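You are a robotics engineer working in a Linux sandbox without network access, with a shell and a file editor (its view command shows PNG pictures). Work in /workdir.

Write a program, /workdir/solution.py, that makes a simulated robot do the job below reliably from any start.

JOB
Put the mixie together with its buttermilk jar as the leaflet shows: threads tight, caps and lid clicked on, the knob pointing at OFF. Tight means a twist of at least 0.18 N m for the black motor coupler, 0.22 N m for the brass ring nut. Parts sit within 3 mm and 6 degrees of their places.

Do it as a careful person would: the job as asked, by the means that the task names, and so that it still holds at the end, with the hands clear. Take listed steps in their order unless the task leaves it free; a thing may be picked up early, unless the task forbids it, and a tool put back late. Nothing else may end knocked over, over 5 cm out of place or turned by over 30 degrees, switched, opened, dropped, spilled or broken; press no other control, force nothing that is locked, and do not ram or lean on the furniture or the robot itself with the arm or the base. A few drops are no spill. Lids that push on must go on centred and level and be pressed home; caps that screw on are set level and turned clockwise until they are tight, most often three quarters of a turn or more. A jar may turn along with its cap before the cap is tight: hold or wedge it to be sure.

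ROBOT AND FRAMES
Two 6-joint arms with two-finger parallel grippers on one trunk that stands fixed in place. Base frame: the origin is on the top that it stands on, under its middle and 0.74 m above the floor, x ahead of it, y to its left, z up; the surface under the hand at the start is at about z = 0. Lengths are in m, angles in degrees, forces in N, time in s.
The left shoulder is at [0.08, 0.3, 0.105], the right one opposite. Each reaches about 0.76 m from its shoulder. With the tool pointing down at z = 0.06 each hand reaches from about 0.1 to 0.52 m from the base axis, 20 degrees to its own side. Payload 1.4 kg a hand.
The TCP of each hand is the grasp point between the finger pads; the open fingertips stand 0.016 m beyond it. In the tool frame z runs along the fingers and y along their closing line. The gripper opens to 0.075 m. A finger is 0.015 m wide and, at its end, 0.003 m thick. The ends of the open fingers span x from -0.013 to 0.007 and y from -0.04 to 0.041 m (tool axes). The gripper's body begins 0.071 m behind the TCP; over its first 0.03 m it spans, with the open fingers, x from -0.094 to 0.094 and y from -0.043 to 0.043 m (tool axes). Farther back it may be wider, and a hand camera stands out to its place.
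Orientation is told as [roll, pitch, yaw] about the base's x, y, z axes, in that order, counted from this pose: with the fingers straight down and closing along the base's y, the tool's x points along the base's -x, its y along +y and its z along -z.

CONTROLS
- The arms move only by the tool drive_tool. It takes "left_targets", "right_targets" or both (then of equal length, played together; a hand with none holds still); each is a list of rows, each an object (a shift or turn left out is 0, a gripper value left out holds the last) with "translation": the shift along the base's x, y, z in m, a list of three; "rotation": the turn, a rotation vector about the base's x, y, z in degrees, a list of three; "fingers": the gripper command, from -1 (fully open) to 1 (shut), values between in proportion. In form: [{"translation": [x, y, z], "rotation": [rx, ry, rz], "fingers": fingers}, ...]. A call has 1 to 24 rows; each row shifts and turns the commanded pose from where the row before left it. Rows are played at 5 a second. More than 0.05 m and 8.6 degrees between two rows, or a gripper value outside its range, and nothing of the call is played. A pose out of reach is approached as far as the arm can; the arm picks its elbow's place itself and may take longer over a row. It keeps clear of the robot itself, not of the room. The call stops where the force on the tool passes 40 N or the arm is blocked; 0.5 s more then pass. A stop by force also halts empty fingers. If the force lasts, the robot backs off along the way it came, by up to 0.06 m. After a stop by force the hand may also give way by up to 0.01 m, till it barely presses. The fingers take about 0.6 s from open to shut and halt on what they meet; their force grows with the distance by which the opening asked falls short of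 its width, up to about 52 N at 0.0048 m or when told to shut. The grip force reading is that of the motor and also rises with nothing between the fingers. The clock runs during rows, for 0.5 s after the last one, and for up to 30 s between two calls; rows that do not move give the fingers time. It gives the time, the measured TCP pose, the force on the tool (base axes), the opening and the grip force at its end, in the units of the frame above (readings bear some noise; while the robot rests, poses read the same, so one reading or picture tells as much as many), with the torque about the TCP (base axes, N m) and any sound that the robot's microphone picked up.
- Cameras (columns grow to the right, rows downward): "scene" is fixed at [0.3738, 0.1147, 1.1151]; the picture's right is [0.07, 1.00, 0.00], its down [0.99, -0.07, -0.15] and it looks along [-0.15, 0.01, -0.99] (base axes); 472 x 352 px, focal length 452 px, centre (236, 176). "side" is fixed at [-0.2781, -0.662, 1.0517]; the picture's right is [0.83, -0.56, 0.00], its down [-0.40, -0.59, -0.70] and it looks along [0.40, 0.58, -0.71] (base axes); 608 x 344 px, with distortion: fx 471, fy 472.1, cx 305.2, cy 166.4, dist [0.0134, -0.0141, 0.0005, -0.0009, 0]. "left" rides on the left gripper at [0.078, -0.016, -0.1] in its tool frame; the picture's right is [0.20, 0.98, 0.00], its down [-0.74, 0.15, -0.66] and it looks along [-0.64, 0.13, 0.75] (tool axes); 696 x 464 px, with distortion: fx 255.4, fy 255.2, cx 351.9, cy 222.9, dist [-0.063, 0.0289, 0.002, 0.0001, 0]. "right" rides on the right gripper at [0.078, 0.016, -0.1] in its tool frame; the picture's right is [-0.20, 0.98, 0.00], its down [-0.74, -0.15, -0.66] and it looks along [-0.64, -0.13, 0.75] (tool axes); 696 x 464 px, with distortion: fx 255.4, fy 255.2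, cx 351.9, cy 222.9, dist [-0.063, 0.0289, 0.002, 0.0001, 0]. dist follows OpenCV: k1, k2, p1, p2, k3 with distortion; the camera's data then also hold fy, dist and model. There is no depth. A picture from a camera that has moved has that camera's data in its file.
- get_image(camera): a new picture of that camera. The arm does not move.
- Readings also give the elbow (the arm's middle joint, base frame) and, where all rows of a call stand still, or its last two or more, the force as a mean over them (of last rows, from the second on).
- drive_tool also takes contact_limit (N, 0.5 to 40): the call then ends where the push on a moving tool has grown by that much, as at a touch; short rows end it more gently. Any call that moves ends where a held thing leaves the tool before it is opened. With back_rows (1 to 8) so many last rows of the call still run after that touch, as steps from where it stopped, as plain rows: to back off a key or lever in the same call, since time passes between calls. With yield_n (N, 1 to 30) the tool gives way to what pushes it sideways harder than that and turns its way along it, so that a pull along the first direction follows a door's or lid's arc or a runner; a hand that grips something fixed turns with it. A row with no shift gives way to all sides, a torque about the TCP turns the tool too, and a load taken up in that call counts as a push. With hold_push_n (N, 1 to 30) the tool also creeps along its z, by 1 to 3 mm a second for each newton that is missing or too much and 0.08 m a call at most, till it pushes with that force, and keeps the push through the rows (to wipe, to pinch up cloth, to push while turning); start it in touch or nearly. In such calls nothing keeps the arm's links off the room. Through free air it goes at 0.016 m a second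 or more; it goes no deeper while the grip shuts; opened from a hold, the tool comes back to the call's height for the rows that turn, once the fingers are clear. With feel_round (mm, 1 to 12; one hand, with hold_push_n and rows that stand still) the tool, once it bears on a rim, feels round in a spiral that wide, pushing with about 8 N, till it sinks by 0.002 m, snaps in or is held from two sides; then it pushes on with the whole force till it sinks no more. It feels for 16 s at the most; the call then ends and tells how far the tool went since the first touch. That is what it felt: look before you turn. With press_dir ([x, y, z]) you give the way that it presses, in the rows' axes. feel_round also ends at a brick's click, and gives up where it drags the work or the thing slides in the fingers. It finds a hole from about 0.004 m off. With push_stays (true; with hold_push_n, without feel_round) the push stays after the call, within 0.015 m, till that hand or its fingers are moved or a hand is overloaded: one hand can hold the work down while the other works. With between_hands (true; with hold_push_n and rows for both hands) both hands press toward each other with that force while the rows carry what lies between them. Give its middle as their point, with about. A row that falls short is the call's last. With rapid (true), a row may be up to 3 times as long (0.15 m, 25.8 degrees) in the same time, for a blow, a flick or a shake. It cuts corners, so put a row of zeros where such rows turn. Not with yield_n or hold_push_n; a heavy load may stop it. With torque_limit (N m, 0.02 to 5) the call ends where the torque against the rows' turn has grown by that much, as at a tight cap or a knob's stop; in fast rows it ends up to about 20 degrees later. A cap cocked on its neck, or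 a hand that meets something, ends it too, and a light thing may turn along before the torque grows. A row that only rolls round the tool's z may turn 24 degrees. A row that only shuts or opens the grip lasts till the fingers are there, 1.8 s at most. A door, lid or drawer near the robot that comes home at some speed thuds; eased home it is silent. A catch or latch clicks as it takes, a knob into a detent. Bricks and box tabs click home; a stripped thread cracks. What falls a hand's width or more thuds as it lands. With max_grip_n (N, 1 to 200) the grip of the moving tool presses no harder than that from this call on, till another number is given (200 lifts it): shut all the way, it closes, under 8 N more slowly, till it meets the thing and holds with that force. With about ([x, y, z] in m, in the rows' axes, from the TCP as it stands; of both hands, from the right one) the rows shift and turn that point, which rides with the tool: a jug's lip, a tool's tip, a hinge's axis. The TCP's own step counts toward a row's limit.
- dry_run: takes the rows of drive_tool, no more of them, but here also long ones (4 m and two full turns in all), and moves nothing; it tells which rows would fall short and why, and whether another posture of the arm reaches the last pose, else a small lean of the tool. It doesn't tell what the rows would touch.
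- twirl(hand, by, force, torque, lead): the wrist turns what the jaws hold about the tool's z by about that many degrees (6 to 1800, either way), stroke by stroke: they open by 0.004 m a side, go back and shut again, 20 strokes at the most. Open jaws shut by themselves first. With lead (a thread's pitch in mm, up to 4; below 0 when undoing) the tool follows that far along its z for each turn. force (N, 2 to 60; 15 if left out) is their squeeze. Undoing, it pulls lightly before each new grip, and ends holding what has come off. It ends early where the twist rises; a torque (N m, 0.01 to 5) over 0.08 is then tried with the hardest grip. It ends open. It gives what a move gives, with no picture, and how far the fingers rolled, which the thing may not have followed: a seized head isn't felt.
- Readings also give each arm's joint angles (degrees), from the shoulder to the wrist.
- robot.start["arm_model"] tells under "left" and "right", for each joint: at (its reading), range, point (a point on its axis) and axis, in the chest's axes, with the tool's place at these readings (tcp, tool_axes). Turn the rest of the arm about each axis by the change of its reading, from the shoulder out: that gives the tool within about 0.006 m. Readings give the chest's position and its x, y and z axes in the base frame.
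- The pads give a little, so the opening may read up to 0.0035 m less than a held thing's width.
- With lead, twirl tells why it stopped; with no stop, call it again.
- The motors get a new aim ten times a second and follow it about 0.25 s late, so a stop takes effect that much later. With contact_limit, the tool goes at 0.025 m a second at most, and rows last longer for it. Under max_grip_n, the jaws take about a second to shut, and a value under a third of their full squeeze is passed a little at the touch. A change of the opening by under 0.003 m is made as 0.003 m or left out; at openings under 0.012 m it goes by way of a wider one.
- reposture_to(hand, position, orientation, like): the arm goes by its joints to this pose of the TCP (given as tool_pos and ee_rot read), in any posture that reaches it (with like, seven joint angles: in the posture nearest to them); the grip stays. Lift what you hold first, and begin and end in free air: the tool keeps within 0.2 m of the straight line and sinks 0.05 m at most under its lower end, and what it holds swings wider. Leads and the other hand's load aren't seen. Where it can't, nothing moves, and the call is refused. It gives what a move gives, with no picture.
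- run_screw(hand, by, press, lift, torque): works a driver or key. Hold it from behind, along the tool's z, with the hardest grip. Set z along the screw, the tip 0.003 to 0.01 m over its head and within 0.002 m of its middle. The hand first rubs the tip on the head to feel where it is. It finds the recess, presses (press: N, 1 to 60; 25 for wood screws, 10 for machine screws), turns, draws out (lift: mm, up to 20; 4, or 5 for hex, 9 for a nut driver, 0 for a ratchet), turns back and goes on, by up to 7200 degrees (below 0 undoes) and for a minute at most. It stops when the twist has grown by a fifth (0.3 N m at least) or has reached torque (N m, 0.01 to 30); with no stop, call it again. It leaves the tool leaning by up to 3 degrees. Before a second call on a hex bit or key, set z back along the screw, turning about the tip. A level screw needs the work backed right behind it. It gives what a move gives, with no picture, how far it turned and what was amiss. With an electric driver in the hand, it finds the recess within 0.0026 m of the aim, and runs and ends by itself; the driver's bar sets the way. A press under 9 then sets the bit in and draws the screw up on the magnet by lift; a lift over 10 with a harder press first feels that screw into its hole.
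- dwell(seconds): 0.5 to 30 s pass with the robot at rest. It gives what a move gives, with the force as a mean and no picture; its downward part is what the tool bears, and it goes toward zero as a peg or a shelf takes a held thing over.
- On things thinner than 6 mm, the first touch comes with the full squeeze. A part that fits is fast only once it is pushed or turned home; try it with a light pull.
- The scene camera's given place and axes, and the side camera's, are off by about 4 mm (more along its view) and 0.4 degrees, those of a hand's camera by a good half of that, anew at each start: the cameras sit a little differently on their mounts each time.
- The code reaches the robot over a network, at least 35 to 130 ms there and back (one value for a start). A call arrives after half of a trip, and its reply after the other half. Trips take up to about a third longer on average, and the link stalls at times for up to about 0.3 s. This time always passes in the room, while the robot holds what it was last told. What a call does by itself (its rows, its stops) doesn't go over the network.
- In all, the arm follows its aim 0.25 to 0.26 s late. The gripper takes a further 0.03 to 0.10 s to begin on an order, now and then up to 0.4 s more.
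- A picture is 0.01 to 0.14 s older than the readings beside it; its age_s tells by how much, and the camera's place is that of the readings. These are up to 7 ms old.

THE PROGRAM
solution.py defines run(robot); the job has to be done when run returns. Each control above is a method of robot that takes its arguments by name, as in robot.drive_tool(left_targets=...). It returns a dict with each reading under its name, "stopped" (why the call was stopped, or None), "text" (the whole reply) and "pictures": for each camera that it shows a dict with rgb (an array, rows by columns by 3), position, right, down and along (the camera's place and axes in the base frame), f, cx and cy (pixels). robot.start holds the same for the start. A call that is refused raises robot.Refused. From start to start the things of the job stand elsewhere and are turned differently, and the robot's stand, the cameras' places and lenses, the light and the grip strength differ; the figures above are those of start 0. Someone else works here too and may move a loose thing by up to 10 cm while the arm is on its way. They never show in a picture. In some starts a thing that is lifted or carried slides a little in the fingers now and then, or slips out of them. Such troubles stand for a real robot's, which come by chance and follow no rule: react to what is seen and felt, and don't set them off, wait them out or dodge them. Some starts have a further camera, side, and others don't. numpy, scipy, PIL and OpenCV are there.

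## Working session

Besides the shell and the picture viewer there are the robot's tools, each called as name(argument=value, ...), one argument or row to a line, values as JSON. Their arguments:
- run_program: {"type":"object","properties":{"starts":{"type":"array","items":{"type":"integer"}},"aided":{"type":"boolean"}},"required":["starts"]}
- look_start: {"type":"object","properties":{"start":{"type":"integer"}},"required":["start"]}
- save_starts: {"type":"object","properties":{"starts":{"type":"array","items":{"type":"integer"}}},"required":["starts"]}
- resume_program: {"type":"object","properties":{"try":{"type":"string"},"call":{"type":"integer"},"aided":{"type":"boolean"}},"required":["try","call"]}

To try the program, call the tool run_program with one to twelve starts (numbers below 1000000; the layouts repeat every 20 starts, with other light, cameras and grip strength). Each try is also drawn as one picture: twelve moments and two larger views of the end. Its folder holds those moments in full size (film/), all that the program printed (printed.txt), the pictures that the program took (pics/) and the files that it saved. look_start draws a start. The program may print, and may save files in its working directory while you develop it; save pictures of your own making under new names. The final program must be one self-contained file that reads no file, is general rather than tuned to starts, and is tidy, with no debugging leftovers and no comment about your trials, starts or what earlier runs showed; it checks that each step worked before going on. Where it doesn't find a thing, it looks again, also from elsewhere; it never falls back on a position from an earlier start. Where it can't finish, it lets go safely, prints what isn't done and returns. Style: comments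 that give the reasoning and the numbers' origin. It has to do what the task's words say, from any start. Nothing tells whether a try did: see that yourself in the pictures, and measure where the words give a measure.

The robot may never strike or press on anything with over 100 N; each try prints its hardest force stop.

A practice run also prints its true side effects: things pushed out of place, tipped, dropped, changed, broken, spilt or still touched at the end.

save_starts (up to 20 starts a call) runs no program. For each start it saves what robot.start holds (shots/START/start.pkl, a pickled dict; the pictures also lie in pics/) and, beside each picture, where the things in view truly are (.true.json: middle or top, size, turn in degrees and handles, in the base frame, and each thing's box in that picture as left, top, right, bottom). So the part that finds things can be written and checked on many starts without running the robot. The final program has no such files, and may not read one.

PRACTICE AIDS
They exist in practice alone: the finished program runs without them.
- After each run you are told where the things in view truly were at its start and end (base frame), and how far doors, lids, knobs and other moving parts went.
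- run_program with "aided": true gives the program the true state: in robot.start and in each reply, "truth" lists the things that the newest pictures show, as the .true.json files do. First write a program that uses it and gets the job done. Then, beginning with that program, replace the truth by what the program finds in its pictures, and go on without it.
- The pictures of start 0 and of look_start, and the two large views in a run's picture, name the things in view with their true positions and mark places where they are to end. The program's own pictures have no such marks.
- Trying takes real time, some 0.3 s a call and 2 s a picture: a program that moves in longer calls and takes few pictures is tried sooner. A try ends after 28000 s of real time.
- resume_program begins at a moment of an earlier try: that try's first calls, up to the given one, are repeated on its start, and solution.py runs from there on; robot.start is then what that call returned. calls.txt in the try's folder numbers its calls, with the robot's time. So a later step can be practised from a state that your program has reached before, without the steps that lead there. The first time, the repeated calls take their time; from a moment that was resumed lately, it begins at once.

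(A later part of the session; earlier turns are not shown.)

run_program(
  starts=[265,249,285,288,259,260,261,262,263,264,266,267],
  aided=true,
)

```text
start 265: the program ran to its end; ended at 1362 s after 810 calls; force stops 0; side effects: none; picture: runs/056_start265/film.png
truly, at the start (base frame, m): mixie motor middle [0.27, 0.007, 0.059], turned -95.0 degrees; grey drip shield middle [0.236, -0.159, 0.008], turned -92.0 degrees; jar spindle middle [0.231, -0.319, 0.042], turned -92.0 degrees; black jar foot middle [0.24, 0.357, 0.037], turned -92.0 degrees; red seal middle [0.217, 0.183, 0.015], turned -92.0 degrees; steel mixie jar middle [0.406, 0.321, 0.038], turned -92.0 degrees; orange spacer middle [0.307, 0.18, 0.016], turned -92.0 degrees; wavy whipper middle [0.323, -0.257, 0.01], turned -92.0 degrees; black motor coupler middle [0.234, -0.239, 0.014], turned -92.0 degrees; brass ring nut middle [0.326, -0.167, 0.01], turned -92.0 degrees; blue spindle cap middle [0.32, -0.347, 0.013], turned -92.0 degrees; white jar lid middle [0.435, -0.21, 0.018], turned -92.0 degrees; red lid stopper middle [0.435, -0.36, 0.015], turned -92.0 degrees; speed knob middle [0.402, 0.178, 0.013], turned -92.0 degrees; dark green tray middle [0.348, -0.268, 0.007], turned -92.0 degrees; teal tray middle [0.33, 0.28, 0.011], turned -92.0 degrees
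truly, at the end (base frame, m): mixie motor middle [0.27, 0.007, 0.059], turned -95.0 degrees; jar spindle middle [0.299, 0.004, 0.157], turned -3.0 degrees; black jar foot middle [0.298, 0.001, 0.133], turned 145.0 degrees; red seal middle [0.299, 0.004, 0.145], turned -122.0 degrees; steel mixie jar middle [0.297, -0.017, 0.182], turned -96.0 degrees; orange spacer middle [0.299, 0.004, 0.169], turned -121.0 degrees; wavy whipper middle [0.299, 0.004, 0.179], turned -50.0 degrees; black motor coupler middle [0.3, 0.004, 0.117], turned -43.0 degrees; blue spindle cap middle [0.299, 0.004, 0.194], turned -27.0 degrees; white jar lid middle [0.299, 0.004, 0.224], turned -52.0 degrees; red lid stopper middle [0.299, 0.004, 0.24], turned -29.0 degrees; speed knob middle [0.187, 0.013, 0.051], turned -96.0 degrees; dishcloth middle [0.156, -0.597, 0.019], its own corners [[0.114, -0.574, 0.001], [0.111, -0.653, 0.007], [0.253, -0.644, 0.002], [0.3, -0.522, 0.001]], 27% lying open; teal tray middle [0.33, 0.28, 0.011], turned -92.0 degrees; dark green tray middle [0.348, -0.268, 0.007], turned -92.0 degrees
DONE
real 2768 cpu 204

start 249: the program ran to its end; ended at 1545 s after 871 calls; force stops 0; side effects: none; picture: runs/056_start249/film.png
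truly, at the start (base frame, m): mixie motor middle [0.277, 0.11, 0.059], turned -92.0 degrees; grey drip shield middle [0.242, -0.065, 0.008], turned -90.0 degrees; jar spindle middle [0.242, -0.225, 0.042], turned -90.0 degrees; black jar foot middle [0.227, 0.48, 0.037], turned -85.0 degrees; red seal middle [0.223, 0.304, 0.015], turned -85.0 degrees; steel mixie jar middle [0.396, 0.462, 0.038], turned -85.0 degrees; orange spacer middle [0.313, 0.311, 0.016], turned -85.0 degrees; wavy whipper middle [0.332, -0.16, 0.01], turned -90.0 degrees; black motor coupler middle [0.242, -0.145, 0.014], turned -90.0 degrees; brass ring nut middle [0.332, -0.07, 0.01], turned -90.0 degrees; blue spindle cap middle [0.332, -0.25, 0.013], turned -90.0 degrees; white jar lid middle [0.442, -0.11, 0.018], turned -90.0 degrees; red lid stopper middle [0.447, -0.26, 0.015], turned -90.0 degrees; speed knob middle [0.408, 0.318, 0.013], turned -85.0 degrees; teal tray middle [0.325, 0.412, 0.011], turned -85.0 degrees; dark green tray middle [0.357, -0.17, 0.007], turned -90.0 degrees
truly, at the end (base frame, m): mixie motor middle [0.277, 0.11, 0.059], turned -92.0 degrees; jar spindle middle [0.307, 0.109, 0.157], turned -62.0 degrees; black jar foot middle [0.306, 0.106, 0.133], turned 148.0 degrees; red seal middle [0.306, 0.109, 0.145], turned -155.0 degrees; steel mixie jar middle [0.306, 0.088, 0.182], turned -91.0 degrees; orange spacer middle [0.308, 0.109, 0.169], turned -125.0 degrees; wavy whipper middle [0.308, 0.109, 0.179], turned -64.0 degrees; black motor coupler middle [0.307, 0.109, 0.117], turned -45.0 degrees; brass ring nut middle [0.307, 0.108, 0.157], turned -96.0 degrees; blue spindle cap middle [0.307, 0.109, 0.194], turned -63.0 degrees; white jar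 lid middle [0.306, 0.109, 0.224], turned -79.0 degrees; red lid stopper middle [0.306, 0.109, 0.24], turned -37.0 degrees; speed knob middle [0.195, 0.113, 0.051], turned -92.0 degrees; dishcloth middle [0.156, -0.497, 0.019], its own corners [[0.114, -0.474, 0.001], [0.111, -0.553, 0.007], [0.253, -0.544, 0.002], [0.3, -0.422, 0.001]], 27% lying open; teal tray middle [0.325, 0.412, 0.011], turned -86.0 degrees; dark green tray middle [0.357, -0.17, 0.007], turned -90.0 degrees
DONE
real 3075 cpu 204

start 285: the program ran to its end; ended at 1451 s after 868 calls; force stops 0; side effects: none; picture: runs/056_start285/film.png
truly, at the start (base frame, m): mixie motor middle [0.27, 0.007, 0.059], turned -95.0 degrees; grey drip shield middle [0.236, -0.159, 0.008], turned -92.0 degrees; jar spindle middle [0.231, -0.319, 0.042], turned -92.0 degrees; black jar foot middle [0.24, 0.357, 0.037], turned -92.0 degrees; red seal middle [0.217, 0.183, 0.015], turned -92.0 degrees; steel mixie jar middle [0.406, 0.321, 0.038], turned -92.0 degrees; orange spacer middle [0.307, 0.18, 0.016], turned -92.0 degrees; wavy whipper middle [0.323, -0.257, 0.01], turned -92.0 degrees; black motor coupler middle [0.234, -0.239, 0.014], turned -92.0 degrees; brass ring nut middle [0.326, -0.167, 0.01], turned -92.0 degrees; blue spindle cap middle [0.32, -0.347, 0.013], turned -92.0 degrees; white jar lid middle [0.435, -0.21, 0.018], turned -92.0 degrees; red lid stopper middle [0.435, -0.36, 0.015], turned -92.0 degrees; speed knob middle [0.402, 0.178, 0.013], turned -92.0 degrees; dark green tray middle [0.348, -0.268, 0.007], turned -92.0 degrees; teal tray middle [0.33, 0.28, 0.011], turned -92.0 degrees
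truly, at the end (base frame, m): mixie motor middle [0.27, 0.007, 0.059], turned -95.0 degrees; grey drip shield middle [0.3, 0.004, 0.104], turned -50.0 degrees; jar spindle middle [0.3, 0.004, 0.157], turned -3.0 degrees; black jar foot middle [0.298, 0.001, 0.133], turned 145.0 degrees; red seal middle [0.299, 0.004, 0.145], turned -121.0 degrees; steel mixie jar middle [0.297, -0.017, 0.182], turned -96.0 degrees; wavy whipper middle [0.299, 0.004, 0.179], turned -60.0 degrees; black motor coupler middle [0.3, 0.004, 0.117], turned -37.0 degrees; brass ring nut middle [0.299, 0.003, 0.157], turned -75.0 degrees; blue spindle cap middle [0.3, 0.004, 0.194], turned -27.0 degrees; white jar lid middle [0.299, 0.004, 0.224], turned -52.0 degrees; red lid stopper middle [0.299, 0.004, 0.24], turned -29.0 degrees; speed knob middle [0.187, 0.013, 0.051], turned -96.0 degrees; dishcloth middle [0.156, -0.597, 0.019], its own corners [[0.114, -0.574, 0.001], [0.111, -0.653, 0.007], [0.253, -0.644, 0.002], [0.3, -0.522, 0.001]], 27% lying open; teal tray middle [0.33, 0.28, 0.011], turned -92.0 degrees; dark green tray middle [0.348, -0.268, 0.007], turned -92.0 degrees
whipper: the whipper slipped out of the fingers
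DONE
real 2931 cpu 209

start 288: the program ran to its end; ended at 1718 s after 1007 calls; force stops 0; side effects: none; picture: runs/056_start288/film.png
truly, at the start (base frame, m): mixie motor middle [0.287, 0.0, 0.059], turned -89.0 degrees; grey drip shield middle [0.226, -0.17, 0.008], turned -87.0 degrees; jar spindle middle [0.235, -0.329, 0.042], turned -87.0 degrees; black jar foot middle [0.212, 0.348, 0.037], turned -81.0 degrees; red seal middle [0.221, 0.172, 0.015], turned -81.0 degrees; steel mixie jar middle [0.383, 0.342, 0.038], turned -81.0 degrees; orange spacer middle [0.31, 0.185, 0.016], turned -81.0 degrees; wavy whipper middle [0.321, -0.26, 0.01], turned -87.0 degrees; black motor coupler middle [0.23, -0.25, 0.014], turned -87.0 degrees; brass ring nut middle [0.316, -0.17, 0.01], turned -87.0 degrees; blue spindle cap middle [0.326, -0.35, 0.013], turned -87.0 degrees; white jar lid middle [0.428, -0.204, 0.018], turned -87.0 degrees; red lid stopper middle [0.441, -0.353, 0.015], turned -87.0 degrees; speed knob middle [0.404, 0.2, 0.013], turned -81.0 degrees; dark green tray middle [0.346, -0.268, 0.007], turned -87.0 degrees; teal tray middle [0.315, 0.287, 0.011], turned -81.0 degrees
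truly, at the end (base frame, m): mixie motor middle [0.287, 0.0, 0.059], turned -90.0 degrees; jar spindle middle [0.317, -0.001, 0.157], turned -21.0 degrees; black jar foot middle [0.316, -0.003, 0.133], turned 151.0 degrees; red seal middle [0.317, -0.001, 0.145], turned -94.0 degrees; steel mixie jar middle [0.318, -0.021, 0.182], turned -86.0 degrees; orange spacer middle [0.317, 0.0, 0.169], turned -106.0 degrees; wavy whipper middle [0.317, 0.0, 0.179], turned -45.0 degrees; black motor coupler middle [0.317, 0.0, 0.117], turned -66.0 degrees; brass ring nut middle [0.317, -0.001, 0.157], turned -133.0 degrees; blue spindle cap middle [0.317, -0.001, 0.194], turned -28.0 degrees; white jar lid middle [0.317, 0.0, 0.224], turned -53.0 degrees; red lid stopper middle [0.317, 0.0, 0.24], turned -31.0 degrees; speed knob middle [0.204, -0.001, 0.051], turned -90.0 degrees; dishcloth middle [0.156, -0.597, 0.019], its own corners [[0.114, -0.574, 0.001], [0.111, -0.653, 0.007], [0.253, -0.644, 0.002], [0.3, -0.522, 0.001]], 27% lying open; teal tray middle [0.315, 0.287, 0.011], turned -81.0 degrees; dark green tray middle [0.347, -0.268, 0.007], turned -87.0 degrees
coupler: the coupler was moved
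nut: the jar has left its place
DONE
real 3629 cpu 241

start 259: the program ran to its end; ended at 1450 s after 812 calls; force stops 0; side effects: none; picture: runs/056_start259/film.png
truly, at the start (base frame, m): mixie motor middle [0.333, 0.108, 0.059], turned -80.0 degrees; grey drip shield middle [0.242, -0.065, 0.008], turned -90.0 degrees; jar spindle middle [0.242, -0.225, 0.042], turned -90.0 degrees; black jar foot middle [0.243, 0.494, 0.037], turned -94.0 degrees; red seal middle [0.212, 0.321, 0.015], turned -94.0 degrees; steel mixie jar middle [0.407, 0.451, 0.038], turned -94.0 degrees; orange spacer middle [0.302, 0.314, 0.016], turned -94.0 degrees; wavy whipper middle [0.332, -0.16, 0.01], turned -90.0 degrees; black motor coupler middle [0.242, -0.145, 0.014], turned -90.0 degrees; brass ring nut middle [0.332, -0.07, 0.01], turned -90.0 degrees; blue spindle cap middle [0.332, -0.25, 0.013], turned -90.0 degrees; white jar lid middle [0.442, -0.11, 0.018], turned -90.0 degrees; red lid stopper middle [0.447, -0.26, 0.015], turned -90.0 degrees; speed knob middle [0.397, 0.307, 0.013], turned -94.0 degrees; teal tray middle [0.329, 0.412, 0.011], turned -94.0 degrees; dark green tray middle [0.357, -0.17, 0.007], turned -90.0 degrees
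truly, at the end (base frame, m): mixie motor middle [0.282, 0.143, 0.059], turned -81.0 degrees; grey drip shield middle [0.312, 0.148, 0.104], turned -56.0 degrees; black jar foot middle [0.312, 0.145, 0.133], turned 158.0 degrees; red seal middle [0.312, 0.148, 0.145], turned 180.0 degrees; steel mixie jar middle [0.315, 0.127, 0.182], turned -83.0 degrees; orange spacer middle [0.313, 0.148, 0.169], turned -132.0 degrees; wavy whipper middle [0.313, 0.148, 0.179], turned -58.0 degrees; black motor coupler middle [0.312, 0.148, 0.117], turned -54.0 degrees; brass ring nut middle [0.313, 0.148, 0.157], turned -76.0 degrees; blue spindle cap middle [0.312, 0.148, 0.194], turned -58.0 degrees; white jar lid middle [0.313, 0.148, 0.224], turned -77.0 degrees; red lid stopper middle [0.313, 0.148, 0.24], turned -9.0 degrees; speed knob middle [0.201, 0.13, 0.051], turned -81.0 degrees; dishcloth middle [0.156, -0.497, 0.019], its own corners [[0.114, -0.474, 0.001], [0.111, -0.553, 0.007], [0.253, -0.544, 0.002], [0.3, -0.422, 0.001]], 27% lying open; teal tray middle [0.329, 0.412, 0.011], turned -94.0 degrees; dark green tray middle [0.357, -0.17, 0.007], turned -90.0 degrees
DONE
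real 2810 cpu 215

start 260: the program ran to its end; ended at 1673 s after 949 calls; force stops 0; side effects: none; picture: runs/056_start260/film.png
truly, at the start (base frame, m): mixie motor middle [0.332, 0.091, 0.059], turned -88.0 degrees; grey drip shield middle [0.242, -0.065, 0.008], turned -90.0 degrees; jar spindle middle [0.242, -0.225, 0.042], turned -90.0 degrees; black jar foot middle [0.242, 0.464, 0.037], turned -90.0 degrees; red seal middle [0.224, 0.29, 0.015], turned -90.0 degrees; steel mixie jar middle [0.41, 0.432, 0.038], turned -90.0 degrees; orange spacer middle [0.314, 0.289, 0.016], turned -90.0 degrees; wavy whipper middle [0.332, -0.16, 0.01], turned -90.0 degrees; black motor coupler middle [0.242, -0.145, 0.014], turned -90.0 degrees; brass ring nut middle [0.332, -0.07, 0.01], turned -90.0 degrees; blue spindle cap middle [0.332, -0.25, 0.013], turned -90.0 degrees; white jar lid middle [0.442, -0.11, 0.018], turned -90.0 degrees; red lid stopper middle [0.447, -0.26, 0.015], turned -90.0 degrees; speed knob middle [0.409, 0.289, 0.013], turned -90.0 degrees; teal tray middle [0.334, 0.389, 0.011], turned -90.0 degrees; dark green tray middle [0.357, -0.17, 0.007], turned -90.0 degrees
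truly, at the end (base frame, m): mixie motor middle [0.332, 0.091, 0.059], turned -88.0 degrees; grey drip shield middle [0.361, 0.093, 0.104], turned -57.0 degrees; jar spindle middle [0.362, 0.092, 0.157], turned -55.0 degrees; black jar foot middle [0.36, 0.089, 0.133], turned 152.0 degrees; red seal middle [0.361, 0.092, 0.145], turned -151.0 degrees; steel mixie jar middle [0.362, 0.072, 0.182], turned -89.0 degrees; orange spacer middle [0.361, 0.092, 0.169], turned -121.0 degrees; wavy whipper middle [0.361, 0.092, 0.179], turned -57.0 degrees; black motor coupler middle [0.362, 0.092, 0.117], turned -52.0 degrees; brass ring nut middle [0.361, 0.091, 0.157], turned -79.0 degrees; blue spindle cap middle [0.362, 0.092, 0.194], turned -61.0 degrees; white jar lid middle [0.361, 0.093, 0.224], turned -92.0 degrees; red lid stopper middle [0.361, 0.093, 0.24], turned -45.0 degrees; speed knob middle [0.249, 0.088, 0.051], turned -88.0 degrees; dishcloth middle [0.156, -0.497, 0.019], its own corners [[0.114, -0.474, 0.001], [0.111, -0.553, 0.007], [0.253, -0.544, 0.002], [0.3, -0.422, 0.001]], 27% lying open; teal tray middle [0.334, 0.389, 0.011], turned -90.0 degrees
stopper: the stopper is not where it was
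stopper: the stopper has slid in the fingers
stopper: the stopper was moved
DONE
real 3216 cpu 242

start 261: the program ran to its end; ended at 1549 s after 889 calls; force stops 0; side effects: none; picture: runs/056_start261/film.png
truly, at the start (base frame, m): mixie motor middle [0.301, 0.121, 0.059], turned -87.0 degrees; grey drip shield middle [0.226, -0.063, 0.008], turned -91.0 degrees; jar spindle middle [0.224, -0.223, 0.042], turned -91.0 degrees; black jar foot middle [0.257, 0.502, 0.037], turned -95.0 degrees; red seal middle [0.224, 0.33, 0.015], turned -95.0 degrees; steel mixie jar middle [0.421, 0.455, 0.038], turned -95.0 degrees; orange spacer middle [0.313, 0.321, 0.016], turned -95.0 degrees; wavy whipper middle [0.315, -0.159, 0.01], turned -91.0 degrees; black motor coupler middle [0.225, -0.143, 0.014], turned -91.0 degrees; brass ring nut middle [0.316, -0.069, 0.01], turned -91.0 degrees; blue spindle cap middle [0.314, -0.249, 0.013], turned -91.0 degrees; white jar lid middle [0.426, -0.111, 0.018], turned -91.0 degrees; red lid stopper middle [0.428, -0.261, 0.015], turned -91.0 degrees; speed knob middle [0.408, 0.312, 0.013], turned -95.0 degrees; teal tray middle [0.342, 0.419, 0.011], turned -95.0 degrees; dark green tray middle [0.34, -0.17, 0.007], turned -91.0 degrees
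truly, at the end (base frame, m): mixie motor middle [0.301, 0.121, 0.059], turned -87.0 degrees; grey drip shield middle [0.331, 0.123, 0.104], turned -57.0 degrees; jar spindle middle [0.33, 0.122, 0.157], turned -57.0 degrees; black jar foot middle [0.33, 0.12, 0.133], turned 153.0 degrees; red seal middle [0.33, 0.122, 0.145], turned -171.0 degrees; steel mixie jar middle [0.331, 0.101, 0.182], turned -87.0 degrees; wavy whipper middle [0.331, 0.122, 0.179], turned -57.0 degrees; brass ring nut middle [0.331, 0.122, 0.157], turned -77.0 degrees; blue spindle cap middle [0.33, 0.122, 0.194], turned -58.0 degrees; white jar lid middle [0.33, 0.122, 0.224], turned -80.0 degrees; red lid stopper middle [0.33, 0.122, 0.24], turned -8.0 degrees; speed knob middle [0.218, 0.116, 0.051], turned -86.0 degrees; dishcloth middle [0.156, -0.497, 0.019], its own corners [[0.114, -0.474, 0.001], [0.111, -0.553, 0.007], [0.253, -0.544, 0.002], [0.3, -0.422, 0.001]], 27% lying open; teal tray middle [0.342, 0.419, 0.011], turned -95.0 degrees; dark green tray middle [0.34, -0.17, 0.007], turned -91.0 degrees; cream tray middle [0.33, -0.5, -0.217], turned -90.0 degrees
whipper: the whipper slipped out of the fingers
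cap: the cap does not enter its place
DONE
real 3000 cpu 225

start 262: the program ran to its end; ended at 1471 s after 825 calls; force stops 0; side effects: none; picture: runs/056_start262/film.png
truly, at the start (base frame, m): mixie motor middle [0.311, 0.114, 0.059], turned -99.0 degrees; grey drip shield middle [0.238, -0.062, 0.008], turned -91.0 degrees; jar spindle middle [0.235, -0.222, 0.042], turned -91.0 degrees; black jar foot middle [0.232, 0.497, 0.037], turned -87.0 degrees; red seal middle [0.225, 0.321, 0.015], turned -87.0 degrees; steel mixie jar middle [0.401, 0.476, 0.038], turned -87.0 degrees; orange spacer middle [0.315, 0.326, 0.016], turned -87.0 degrees; wavy whipper middle [0.326, -0.158, 0.01], turned -91.0 degrees; black motor coupler middle [0.237, -0.142, 0.014], turned -91.0 degrees; brass ring nut middle [0.328, -0.069, 0.01], turned -91.0 degrees; blue spindle cap middle [0.325, -0.248, 0.013], turned -91.0 degrees; white jar lid middle [0.437, -0.111, 0.018], turned -91.0 degrees; red lid stopper middle [0.439, -0.261, 0.015], turned -91.0 degrees; speed knob middle [0.41, 0.332, 0.013], turned -87.0 degrees; dark green tray middle [0.351, -0.169, 0.007], turned -91.0 degrees; teal tray middle [0.329, 0.427, 0.011], turned -87.0 degrees
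truly, at the end (base frame, m): mixie motor middle [0.311, 0.114, 0.059], turned -99.0 degrees; grey drip shield middle [0.341, 0.11, 0.104], turned -61.0 degrees; jar spindle middle [0.34, 0.109, 0.157], turned -54.0 degrees; black jar foot middle [0.343, 0.108, 0.133], turned -99.0 degrees; red seal middle [0.34, 0.109, 0.145], turned -159.0 degrees; steel mixie jar middle [0.336, 0.089, 0.182], turned -100.0 degrees; orange spacer middle [0.34, 0.108, 0.169], turned -125.0 degrees; wavy whipper middle [0.34, 0.108, 0.179], turned -63.0 degrees; black motor coupler middle [0.341, 0.109, 0.117], turned -54.0 degrees; brass ring nut middle [0.341, 0.109, 0.157], turned -82.0 degrees; blue spindle cap middle [0.34, 0.109, 0.194], turned -59.0 degrees; white jar lid middle [0.34, 0.109, 0.224], turned -92.0 degrees; red lid stopper middle [0.34, 0.109, 0.24], turned -14.0 degrees; speed knob middle [0.229, 0.127, 0.051], turned -99.0 degrees; dishcloth middle [0.156, -0.497, 0.019], its own corners [[0.114, -0.474, 0.001], [0.111, -0.553, 0.007], [0.253, -0.544, 0.002], [0.3, -0.422, 0.001]], 27% lying open; teal tray middle [0.329, 0.427, 0.011], turned -87.0 degrees
foot: the foot is not where it was
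DONE
real 2920 cpu 227

start 263: the program ran to its end; ended at 1480 s after 842 calls; force stops 0; side effects: none; picture: runs/056_start263/film.png
truly, at the start (base frame, m): mixie motor middle [0.305, 0.099, 0.059], turned -90.0 degrees; grey drip shield middle [0.238, -0.063, 0.008], turned -93.0 degrees; jar spindle middle [0.23, -0.222, 0.042], turned -93.0 degrees; black jar foot middle [0.233, 0.467, 0.037], turned -91.0 degrees; red seal middle [0.213, 0.292, 0.015], turned -91.0 degrees; steel mixie jar middle [0.4, 0.433, 0.038], turned -91.0 degrees; orange spacer middle [0.303, 0.291, 0.016], turned -91.0 degrees; wavy whipper middle [0.323, -0.162, 0.01], turned -93.0 degrees; black motor coupler middle [0.234, -0.142, 0.014], turned -93.0 degrees; brass ring nut middle [0.327, -0.072, 0.01], turned -93.0 degrees; blue spindle cap middle [0.318, -0.252, 0.013], turned -93.0 degrees; white jar lid middle [0.435, -0.118, 0.018], turned -93.0 degrees; red lid stopper middle [0.433, -0.268, 0.015], turned -93.0 degrees; speed knob middle [0.398, 0.289, 0.013], turned -91.0 degrees; teal tray middle [0.324, 0.39, 0.011], turned -91.0 degrees; dark green tray middle [0.347, -0.173, 0.007], turned -93.0 degrees
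truly, at the end (base frame, m): mixie motor middle [0.305, 0.099, 0.059], turned -90.0 degrees; grey drip shield middle [0.334, 0.099, 0.104], turned -65.0 degrees; jar spindle middle [0.336, 0.099, 0.157], turned -61.0 degrees; black jar foot middle [0.335, 0.097, 0.133], turned 150.0 degrees; red seal middle [0.335, 0.1, 0.145], turned -153.0 degrees; steel mixie jar middle [0.335, 0.078, 0.182], turned -90.0 degrees; orange spacer middle [0.336, 0.099, 0.169], turned -122.0 degrees; wavy whipper middle [0.336, 0.1, 0.179], turned -67.0 degrees; black motor coupler middle [0.335, 0.099, 0.117], turned -46.0 degrees; brass ring nut middle [0.336, 0.099, 0.157], turned -84.0 degrees; blue spindle cap middle [0.336, 0.099, 0.194], turned -62.0 degrees; white jar lid middle [0.335, 0.099, 0.224], turned -96.0 degrees; red lid stopper middle [0.335, 0.099, 0.24], turned -18.0 degrees; speed knob middle [0.222, 0.098, 0.051], turned -89.0 degrees; dishcloth middle [0.156, -0.497, 0.019], its own corners [[0.114, -0.474, 0.001], [0.111, -0.553, 0.007], [0.253, -0.544, 0.002], [0.3, -0.422, 0.001]], 27% lying open; teal tray middle [0.324, 0.39, 0.011], turned -91.0 degrees
DONE
real 2962 cpu 225

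start 264: the program ran to its end; ended at 1519 s after 853 calls; force stops 0; side effects: none; picture: runs/056_start264/film.png
truly, at the start (base frame, m): mixie motor middle [0.282, 0.096, 0.059], turned -93.0 degrees; grey drip shield middle [0.242, -0.065, 0.008], turned -90.0 degrees; jar spindle middle [0.242, -0.225, 0.042], turned -90.0 degrees; black jar foot middle [0.218, 0.475, 0.037], turned -82.0 degrees; red seal middle [0.224, 0.299, 0.015], turned -82.0 degrees; steel mixie jar middle [0.388, 0.467, 0.038], turned -82.0 degrees; orange spacer middle [0.313, 0.311, 0.016], turned -82.0 degrees; wavy whipper middle [0.332, -0.16, 0.01], turned -90.0 degrees; black motor coupler middle [0.242, -0.145, 0.014], turned -90.0 degrees; brass ring nut middle [0.332, -0.07, 0.01], turned -90.0 degrees; blue spindle cap middle [0.332, -0.25, 0.013], turned -90.0 degrees; white jar lid middle [0.442, -0.11, 0.018], turned -90.0 degrees; red lid stopper middle [0.447, -0.26, 0.015], turned -90.0 degrees; speed knob middle [0.407, 0.324, 0.013], turned -82.0 degrees; dark green tray middle [0.357, -0.17, 0.007], turned -90.0 degrees; teal tray middle [0.32, 0.413, 0.011], turned -82.0 degrees
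truly, at the end (base frame, m): mixie motor middle [0.282, 0.096, 0.059], turned -93.0 degrees; grey drip shield middle [0.312, 0.095, 0.104], turned -64.0 degrees; jar spindle middle [0.312, 0.094, 0.157], turned -64.0 degrees; black jar foot middle [0.31, 0.092, 0.133], turned 147.0 degrees; red seal middle [0.312, 0.094, 0.145], turned -151.0 degrees; steel mixie jar middle [0.31, 0.074, 0.182], turned -92.0 degrees; orange spacer middle [0.312, 0.094, 0.169], turned -107.0 degrees; wavy whipper middle [0.312, 0.094, 0.179], turned -66.0 degrees; black motor coupler middle [0.312, 0.095, 0.117], turned -43.0 degrees; brass ring nut middle [0.312, 0.094, 0.157], turned -100.0 degrees; blue spindle cap middle [0.312, 0.094, 0.194], turned -64.0 degrees; white jar lid middle [0.311, 0.095, 0.224], turned -98.0 degrees; red lid stopper middle [0.311, 0.095, 0.24], turned -38.0 degrees; speed knob middle [0.2, 0.101, 0.051], turned -93.0 degrees; dishcloth middle [0.156, -0.497, 0.019], its own corners [[0.114, -0.474, 0.001], [0.111, -0.553, 0.007], [0.253, -0.544, 0.002], [0.3, -0.422, 0.001]], 27% lying open; teal tray middle [0.32, 0.413, 0.011], turned -82.0 degrees
DONE
real 3039 cpu 203

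start 266: the program ran to its end; ended at 1548 s after 842 calls; force stops 0; side effects: none; picture: runs/056_start266/film.png
truly, at the start (base frame, m): mixie motor middle [0.322, 0.113, 0.059], turned -90.0 degrees; grey drip shield middle [0.236, -0.061, 0.008], turned -90.0 degrees; jar spindle middle [0.237, -0.221, 0.042], turned -90.0 degrees; black jar foot middle [0.23, 0.46, 0.037], turned -91.0 degrees; red seal middle [0.21, 0.285, 0.015], turned -91.0 degrees; steel mixie jar middle [0.397, 0.426, 0.038], turned -91.0 degrees; orange spacer middle [0.3, 0.283, 0.016], turned -91.0 degrees; wavy whipper middle [0.326, -0.156, 0.01], turned -90.0 degrees; black motor coupler middle [0.236, -0.141, 0.014], turned -90.0 degrees; brass ring nut middle [0.326, -0.066, 0.01], turned -90.0 degrees; blue spindle cap middle [0.327, -0.246, 0.013], turned -90.0 degrees; white jar lid middle [0.436, -0.105, 0.018], turned -90.0 degrees; red lid stopper middle [0.442, -0.255, 0.015], turned -90.0 degrees; speed knob middle [0.395, 0.282, 0.013], turned -91.0 degrees; teal tray middle [0.321, 0.383, 0.011], turned -91.0 degrees; dark green tray middle [0.351, -0.166, 0.007], turned -90.0 degrees
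truly, at the end (base frame, m): mixie motor middle [0.322, 0.113, 0.059], turned -90.0 degrees; grey drip shield middle [0.352, 0.113, 0.104], turned -57.0 degrees; jar spindle middle [0.353, 0.112, 0.157], turned -60.0 degrees; black jar foot middle [0.352, 0.11, 0.133], turned 149.0 degrees; red seal middle [0.352, 0.113, 0.145], turned -150.0 degrees; steel mixie jar middle [0.353, 0.092, 0.182], turned -91.0 degrees; orange spacer middle [0.353, 0.113, 0.169], turned -120.0 degrees; wavy whipper middle [0.353, 0.112, 0.179], turned -57.0 degrees; black motor coupler middle [0.352, 0.113, 0.117], turned -52.0 degrees; brass ring nut middle [0.353, 0.112, 0.157], turned -77.0 degrees; blue spindle cap middle [0.353, 0.112, 0.194], turned -59.0 degrees; white jar lid middle [0.353, 0.113, 0.224], turned -90.0 degrees; red lid stopper middle [0.353, 0.113, 0.24], turned -12.0 degrees; speed knob middle [0.239, 0.114, 0.051], turned -91.0 degrees; dishcloth middle [0.156, -0.497, 0.019], its own corners [[0.114, -0.474, 0.001], [0.111, -0.553, 0.007], [0.253, -0.544, 0.002], [0.3, -0.422, 0.001]], 27% lying open; teal tray middle [0.321, 0.383, 0.011], turned -91.0 degrees
DONE
real 2948 cpu 223

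start 267: the program ran to its end; ended at 1818 s after 1012 calls; force stops 0; side effects: none; picture: runs/056_start267/film.png
truly, at the start (base frame, m): mixie motor middle [0.3, 0.111, 0.059], turned -100.0 degrees; grey drip shield middle [0.229, -0.061, 0.008], turned -90.0 degrees; jar spindle middle [0.228, -0.221, 0.042], turned -90.0 degrees; black jar foot middle [0.24, 0.521, 0.037], turned -101.0 degrees; red seal middle [0.19, 0.352, 0.015], turned -101.0 degrees; steel mixie jar middle [0.398, 0.459, 0.038], turned -101.0 degrees; orange spacer middle [0.278, 0.335, 0.016], turned -101.0 degrees; wavy whipper middle [0.319, -0.156, 0.01], turned -90.0 degrees; black motor coupler middle [0.229, -0.141, 0.014], turned -90.0 degrees; brass ring nut middle [0.319, -0.066, 0.01], turned -90.0 degrees; blue spindle cap middle [0.318, -0.246, 0.013], turned -90.0 degrees; white jar lid middle [0.429, -0.107, 0.018], turned -90.0 degrees; red lid stopper middle [0.433, -0.257, 0.015], turned -90.0 degrees; speed knob middle [0.372, 0.317, 0.013], turned -101.0 degrees; dark green tray middle [0.344, -0.167, 0.007], turned -90.0 degrees; teal tray middle [0.317, 0.43, 0.011], turned -101.0 degrees
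truly, at the end (base frame, m): mixie motor middle [0.381, 0.104, 0.059], turned -100.0 degrees; grey drip shield middle [0.41, 0.1, 0.104], turned -52.0 degrees; black jar foot middle [0.409, 0.097, 0.133], turned 141.0 degrees; red seal middle [0.41, 0.099, 0.145], turned 161.0 degrees; steel mixie jar middle [0.407, 0.079, 0.182], turned -100.0 degrees; orange spacer middle [0.41, 0.099, 0.169], turned -141.0 degrees; wavy whipper middle [0.41, 0.099, 0.179], turned -50.0 degrees; black motor coupler middle [0.41, 0.099, 0.117], turned -48.0 degrees; brass ring nut middle [0.411, 0.099, 0.157], turned -72.0 degrees; blue spindle cap middle [0.41, 0.099, 0.194], turned -54.0 degrees; white jar lid middle [0.411, 0.1, 0.224], turned -72.0 degrees; red lid stopper middle [0.411, 0.1, 0.24], turned -6.0 degrees; speed knob middle [0.299, 0.119, 0.051], turned -100.0 degrees; dishcloth middle [0.156, -0.497, 0.019], its own corners [[0.114, -0.474, 0.001], [0.111, -0.553, 0.007], [0.253, -0.544, 0.002], [0.3, -0.422, 0.001]], 27% lying open; teal tray middle [0.317, 0.43, 0.011], turned -101.0 degrees; dark green tray middle [0.344, -0.167, 0.007], turned -90.0 degrees
nut: the jar has left its place
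nut: the jar has left its place
DONE
real 3904 cpu 263
```

```bash
cd /workdir; cat dev/jd.py; python3 dev/jd.py 056; awk '/CHECKPOINT cap [0-9]/{f=1} /CHECKPOINT lid [0-9]/{f=0} f && /^#/' runs/056_start261/calls.log | cut -c1-230
```

```text
import sys,glob,re; sys.path.insert(0,'/workdir/dev')
from ov import *
for d in sorted(sum((glob.glob(f'runs/{r}*') for r in sys.argv[1:]),[])):
    L=open(d+'/calls.log').read(); o=[]
    for t,n in re.findall(r'CHECKPOINT ([a-z ]+?) (\d+) t',L):
        if t in ('nut','nut down','spacer','end') or t=='jar' and o:
            b,tr,_=loads(open(f'{d}/state_{n}.bin','rb').read())
            o.append(f"{t.replace(' ','_')}:{b.twist('jar'):.1f}/{wrap(tr['jar']['yaw']-tr['motor']['yaw']):.0f}"+(b.parts['nut'].parent.side[0] if t=='nut down' else ''))
    print(d[5:],' '.join(o))
056_start249 nut:1.5/1 nut_down:1.1/1l spacer:-0.9/-1 end:-0.2/1
056_start259 nut:1.6/1 nut_down:1.0/1l spacer:-2.7/-3 end:-2.1/-2
056_start260 nut:1.5/1 nut_down:1.1/1l spacer:-2.2/-2 end:-1.4/-1
056_start261 nut:1.7/2 nut_down:1.3/1l spacer:-1.6/-2 end:-0.8/0
056_start262 nut:1.0/1 nut_down:0.5/1l spacer:-2.1/-2 end:-1.4/-1
056_start263 nut:1.7/2 nut_down:1.1/1l spacer:-2.1/-2 end:-1.7/0
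056_start264 nut:2.3/2 nut_down:2.0/2l spacer:-0.7/-1 end:0.2/1
056_start265 nut:1.6/1 nut_down:1.3/1r spacer:-2.0/-2 end:-1.6/-1
056_start266 nut:1.4/1 nut_down:1.0/1l spacer:-2.0/-3 end:-1.2/-1
056_start267 nut:0.6/1 nut_down:0.0/1l jar:2.9/-6 nut:2.5/-5 nut_down:2.9/-5l jar:-5.7/-5 nut:0.1/0 nut_down:-0.3/0l spacer:-2.8/-2 end:-1.9/0
056_start285 nut:1.7/1 nut_down:1.3/1r spacer:-2.7/-2 end:-1.4/-1
056_start288 nut:1.3/1 nut_down:1.2/1r jar:55.5/58 nut:2.0/2 nut_down:2.2/2r spacer:1.4/2 end:3.0/4
#  CHECKPOINT cap 634 t 1091.0 real 1916
#  grip cap left -66 34
#  rest [ 0.7 2.2 -2.1]
#  rest [ 0.1 -1.7 2.8]
#  look 638 0.1s cap:0.85 lid:0.98 stop:0.87 fing:0.97 | cap [ 299.7 -249.3 3.3] tilt[ 0. -0.] yaw -1.4 TRUE [ 314. -249. 4.] top 21 tilt 0 yaw -1.0
#  relook 638 0.1s cap:0.85 lid:0.98 stop:0.87 fing:0.97 | cap [ 299.3 -248.8 3.8] tilt[ 0.2 -0.1] yaw -1.4 TRUE [ 314. -249. 4.] top 21 tilt 0 yaw -1.0
#  look 640 0.1s cap:0.77 lid:0.96 stop:0.89 fing:0.96 | cap [ 299.7 -249.3 3.3] tilt[ 0. -0.] yaw -1.4 TRUE [ 314. -249. 4.] top 21 tilt 0 yaw -1.0
#  settle [ 0.3 -0.1 1.2] [-0.2 -0.4 -0.1]
#  look 642 0.1s cap:0.80 lid:0.95 stop:0.92 fing:0.95 | cap [ 299.7 -249.3 3.3] tilt[ 0.1 -0.1] yaw -1.4 TRUE [ 314. -249. 4.] top 21 tilt 0 yaw -1.0
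#  settle [ 1.2 -0.7 0.5] [-0.1 -0.3 0. ]
#  settle [-0. 0.8 -2.2] [0.3 0.2 0.1]
#  settle [-0.4 0.9 -3.5] [0.3 0.2 0. ]
#  settle [ 0.1 -0.4 2.4] [-0.4 -0. 0. ]
#  settle [-0.2 -0.6 1.7] [-0.4 0. 0.1]
#  look 650 0.1s cap:0.81 lid:0.98 stop:0.86 fing:0.98 | cap [ 300.3 -250.5 42.3] tilt[-0.2 0.9] yaw -1.0 rel [ -40. -372.2 42.4] TRUE [ 314. -250. 43.] top 60 tilt 1 yaw 0.0
#  relook 650 0.1s cap:0.88 lid:0.98 stop:0.86 fing:0.98 | cap [ 299.6 -249.2 42.9] tilt[-0.7 1.3] yaw -1.4 rel [ -40.6 -370.9 43. ] TRUE [ 314. -250. 43.] top 60 tilt 1 yaw 0.0
#  JUMP cap 1
#  rest [-0.6 -3. 2.3]
#  look 652 0.1s cap:0.90 jar:0.67 whip:0.71 spin:0.73 fing:0.95 | cap [318.1 120.7 244.7] tilt[0.8 0.3] yaw 30.3 rel [ -0.5 -2.9 245.2] TRUE [332. 119. 244.] top 261 tilt 1 yaw 31.0
#  relook 652 0.2s cap:0.89 jar:0.67 whip:0.71 spin:0.73 fing:0.95 | cap [318. 120.7 244.8] tilt[1.1 0.1] yaw 30.3 rel [ -0.7 -2.8 245.2] TRUE [332. 119. 244.] top 261 tilt 1 yaw 31.0
#  rest [ 0.6 -1.2 -1.5]
#  look 656 0.3s cap:0.89 jar:0.70 whip:0.74 spin:0.68 fing:0.91 foot:0.44 moto:0.84 nut:0.51 | cap [317.9 120.9 244.6] tilt[1. 0.3] yaw 30.5 rel [ -0.8 -2.7 245.1] TRUE [332. 120. 244.] top 261 tilt 1 yaw 31.0
#  relook 656 0.4s cap:0.91 jar:0.70 whip:0.74 spin:0.68 fing:0.91 foot:0.43 moto:0.85 nut:0.52 | cap [319.2 120.1 243.9] tilt[1.6 0. ] yaw 30.5 rel [ 0.5 -3.5 244.3] TRUE [332. 120. 244.] top 261 tilt 1 yaw 31.0
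#  look 659 0.4s cap:0.90 jar:0.73 foot:0.69 moto:0.84 whip:0.62 spin:0.63 fing:0.90 nut:0.46 | cap [317.8 123. 204.8] tilt[ 1. -0.] yaw 30.8 rel [ -0.5 -0.5 205.2] TRUE [332. 122. 204.] top 221 tilt 1 yaw 32.0
#  relook 659 0.3s cap:0.90 jar:0.73 foot:0.70 moto:0.86 whip:0.63 spin:0.63 fing:0.90 nut:0.46 | cap [317.6 123.1 204.6] tilt[ 1.8 -0.6] yaw 30.8 rel [ -0.6 -0.4 205. ] TRUE [332. 122. 204.] top 221 tilt 1 yaw 32.0
#  settle [ 0.8 0.8 -2.1] [ 0. -0.3 0. ]
#  settle [ 0.8 0.2 -0.6] [ 0.1 -0.1 0.1]
#  settle [-0.2 -0.8 -0.3] [-0.2 0.1 -0.1]
#  settle [-0.2 -0.8 0.1] [-0.1 0. -0.2]
#  settle [-0.3 -0.4 1.1] [-0.2 0.1 0. ]
#  look 666 0.4s cap:0.87 jar:0.72 foot:0.65 moto:0.83 whip:0.64 spin:0.68 fing:0.90 nut:0.58 | cap [319.5 124.2 197.7] tilt[ 0.4 -0.2] yaw 30.9 rel [ 1.3 0.5 198.1] TRUE [334. 123. 197.] top 214 tilt 0 yaw 32.0
#  relook 666 0.3s cap:0.89 jar:0.72 foot:0.65 moto:0.82 whip:0.63 spin:0.67 fing:0.90 nut:0.58 | cap [319.4 124.2 197.6] tilt[ 0.9 -0.6] yaw 30.9 rel [ 1.3 0.6 198. ] TRUE [334. 123. 197.] top 214 tilt 0 yaw 32.0
#  miss [ 0.3 0.5 12.5]
#  CHECKPOINT cap over 666 t 1149.3 real 2011
#  lower [ 2.3 -0.9 10.3] 0 6
#  lower [ 2.5 -1.7 9.9] 0 6
#  look 672 0.4s cap:0.90 jar:0.74 foot:0.67 moto:0.82 whip:0.63 fing:0.90 nut:0.53 | cap [319.7 123.5 195.5] tilt[0.1 0.3] yaw 30.6 rel [ 1.4 -0.3 196. ] TRUE [334. 122. 195.] top 212 tilt 0 yaw 32.0
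#  relook 672 0.3s cap:0.89 jar:0.73 foot:0.68 moto:0.81 whip:0.63 fing:0.90 nut:0.53 | cap [319.7 123.5 195.4] tilt[ 0.6 -0.1] yaw 30.6 rel [ 1.4 -0.3 195.8] TRUE [334. 122. 195.] top 212 tilt 0 yaw 32.0
## cap: the cap does not enter its place
#  rest [ 1.4 0.9 -0.9]
#  CHECKPOINT cap 677 t 1170.3 real 2076
#  look 679 0.1s cap:0.90 jar:0.71 whip:0.78 spin:0.86 fing:0.97 | cap [319.4 124.4 288.4] tilt[-0.4 0.5] yaw 30.8 rel [ 0.5 0.6 288.8] TRUE [333. 123. 287.] top 305 tilt 1 yaw 32.0
#  relook 679 0.1s cap:0.86 jar:0.71 whip:0.78 spin:0.86 fing:0.97 | cap [319.3 124.4 288.6] tilt[-0.9 0.9] yaw 30.8 rel [ 0.4 0.6 289.1] TRUE [333. 123. 287.] top 305 tilt 1 yaw 32.0
#  rest [-0.2 -0.8 1.9]
#  look 681 0.1s cap:0.88 jar:0.67 whip:0.73 spin:0.62 fing:0.97 | cap [318.5 122.2 244. ] tilt[ 0.5 -0. ] yaw 30.7 rel [ -0.2 -1.5 244.4] TRUE [332. 121. 243.] top 261 tilt 0 yaw 32.0
#  relook 681 0.2s cap:0.89 jar:0.68 whip:0.73 spin:0.61 fing:0.97 | cap [318.4 122.3 244.1] tilt[ 0.5 -0. ] yaw 30.7 rel [ -0.3 -1.4 244.5] TRUE [332. 121. 243.] top 261 tilt 0 yaw 32.0
#  rest [-0.6 0.3 1.1]
#  look 685 0.2s cap:0.90 jar:0.70 whip:0.72 spin:0.52 fing:0.90 foot:0.42 moto:0.85 nut:0.50 | cap [318.4 122.2 243.9] tilt[ 0.5 -0. ] yaw 30.7 rel [ -0.4 -1.5 244.3] TRUE [332. 121. 243.] top 260 tilt 1 yaw 32.0
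#  relook 685 0.4s cap:0.89 jar:0.70 whip:0.74 spin:0.51 fing:0.90 foot:0.42 moto:0.84 nut:0.51 | cap [319.7 121.4 243.2] tilt[ 1.1 -0.4] yaw 30.6 rel [ 0.9 -2.3 243.6] TRUE [332. 121. 243.] top 260 tilt 1 yaw 32.0
#  look 688 0.4s cap:0.90 jar:0.73 foot:0.67 moto:0.82 whip:0.65 spin:0.55 fing:0.90 nut:0.40 | cap [319.3 122.9 204.9] tilt[ 0.5 -0.1] yaw 30.9 rel [ 0.8 -0.9 205.4] TRUE [333. 121. 204.] top 221 tilt 0 yaw 32.0
#  relook 688 0.3s cap:0.90 jar:0.73 foot:0.67 moto:0.82 whip:0.65 spin:0.55 fing:0.90 nut:0.40 | cap [319.3 122.9 204.8] tilt[ 1.2 -0.6] yaw 30.9 rel [ 0.8 -0.9 205.2] TRUE [333. 121. 204.] top 221 tilt 0 yaw 32.0
#  settle [ 1. -0.3 -2.1] [-0.2 -0. 0.1]
#  settle [-0.1 0.3 -1.3] [ 0. 0.1 -0.1]
#  settle [-0.3 -0.3 -0.1] [-0.1 -0.1 -0.1]
#  look 693 0.4s cap:0.90 jar:0.74 foot:0.67 moto:0.81 whip:0.67 spin:0.57 fing:0.91 nut:0.48 | cap [319.7 123.7 198.5] tilt[ 0.6 -0.1] yaw 31.2 rel [ 1.3 -0.1 199. ] TRUE [334. 122. 198.] top 215 tilt 0 yaw 32.0
#  relook 693 0.3s cap:0.90 jar:0.74 foot:0.67 moto:0.81 whip:0.67 spin:0.57 fing:0.91 nut:0.48 | cap [319.7 123.7 198.4] tilt[ 1.2 -0.6] yaw 31.2 rel [ 1.3 -0.1 198.8] TRUE [334. 122. 198.] top 215 tilt 0 yaw 32.0
#  miss [ 0.2 0.2 13.4]
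#  CHECKPOINT cap over 693 t 1190.2 real 2119
#  lower [0.5 0.1 9.4] 0 1
#  lower [ 1.2 -0.8 9.2] 0 3
#  lower [-1.4 0.5 1.5] 0 2
#  lower [-1.6 0.1 0.4] 4 7
#  lower [-2.3 0.6 -0.4] 8 10
#  lower [-4.4 0.9 -1.7] 12 14
#  lower [-5.5 1.4 -5.8] 16 18
#  look 705 0.4s cap:0.74 jar:0.74 foot:0.71 moto:0.74 fing:0.90 whip:0.60 nut:0.56 | cap [318.3 123.5 185.4] tilt[0.2 0.8] yaw 29.5 rel [ -0.2 0.1 185.9] TRUE [332. 122. 185.] top 203 tilt 1 yaw 31.0
#  relook 705 0.4s cap:0.72 jar:0.74 foot:0.71 moto:0.75 fing:0.90 whip:0.60 nut:0.56 | cap [318.1 123.7 185.1] tilt[-2.2 2.3] yaw 29.5 rel [ -0.4 0.3 185.6] TRUE [332. 122. 185.] top 203 tilt 1 yaw 31.0
#  CHECKPOINT cap down 705 t 1212.1 real 2253
#  look 709 0.4s cap:0.84 jar:0.69 foot:0.54 whip:0.73 fing:0.90 moto:0.88 nut:0.58 | cap [318.4 123. 185.2] tilt[ 0.5 -0.2] yaw 29.5 rel [ -0.1 -0.4 185.6] TRUE [331. 122. 185.] top 202 tilt 0 yaw 31.0
#  relook 709 0.4s cap:0.83 jar:0.69 foot:0.55 whip:0.72 fing:0.90 moto:0.87 nut:0.58 | cap [318.4 123. 185.1] tilt[ 0.7 -0.5] yaw 29.5 rel [ -0.1 -0.4 185.6] TRUE [331. 122. 185.] top 202 tilt 0 yaw 31.0
#  HOME? cap [-1.4 0.3 0.1] 0.5 0
```

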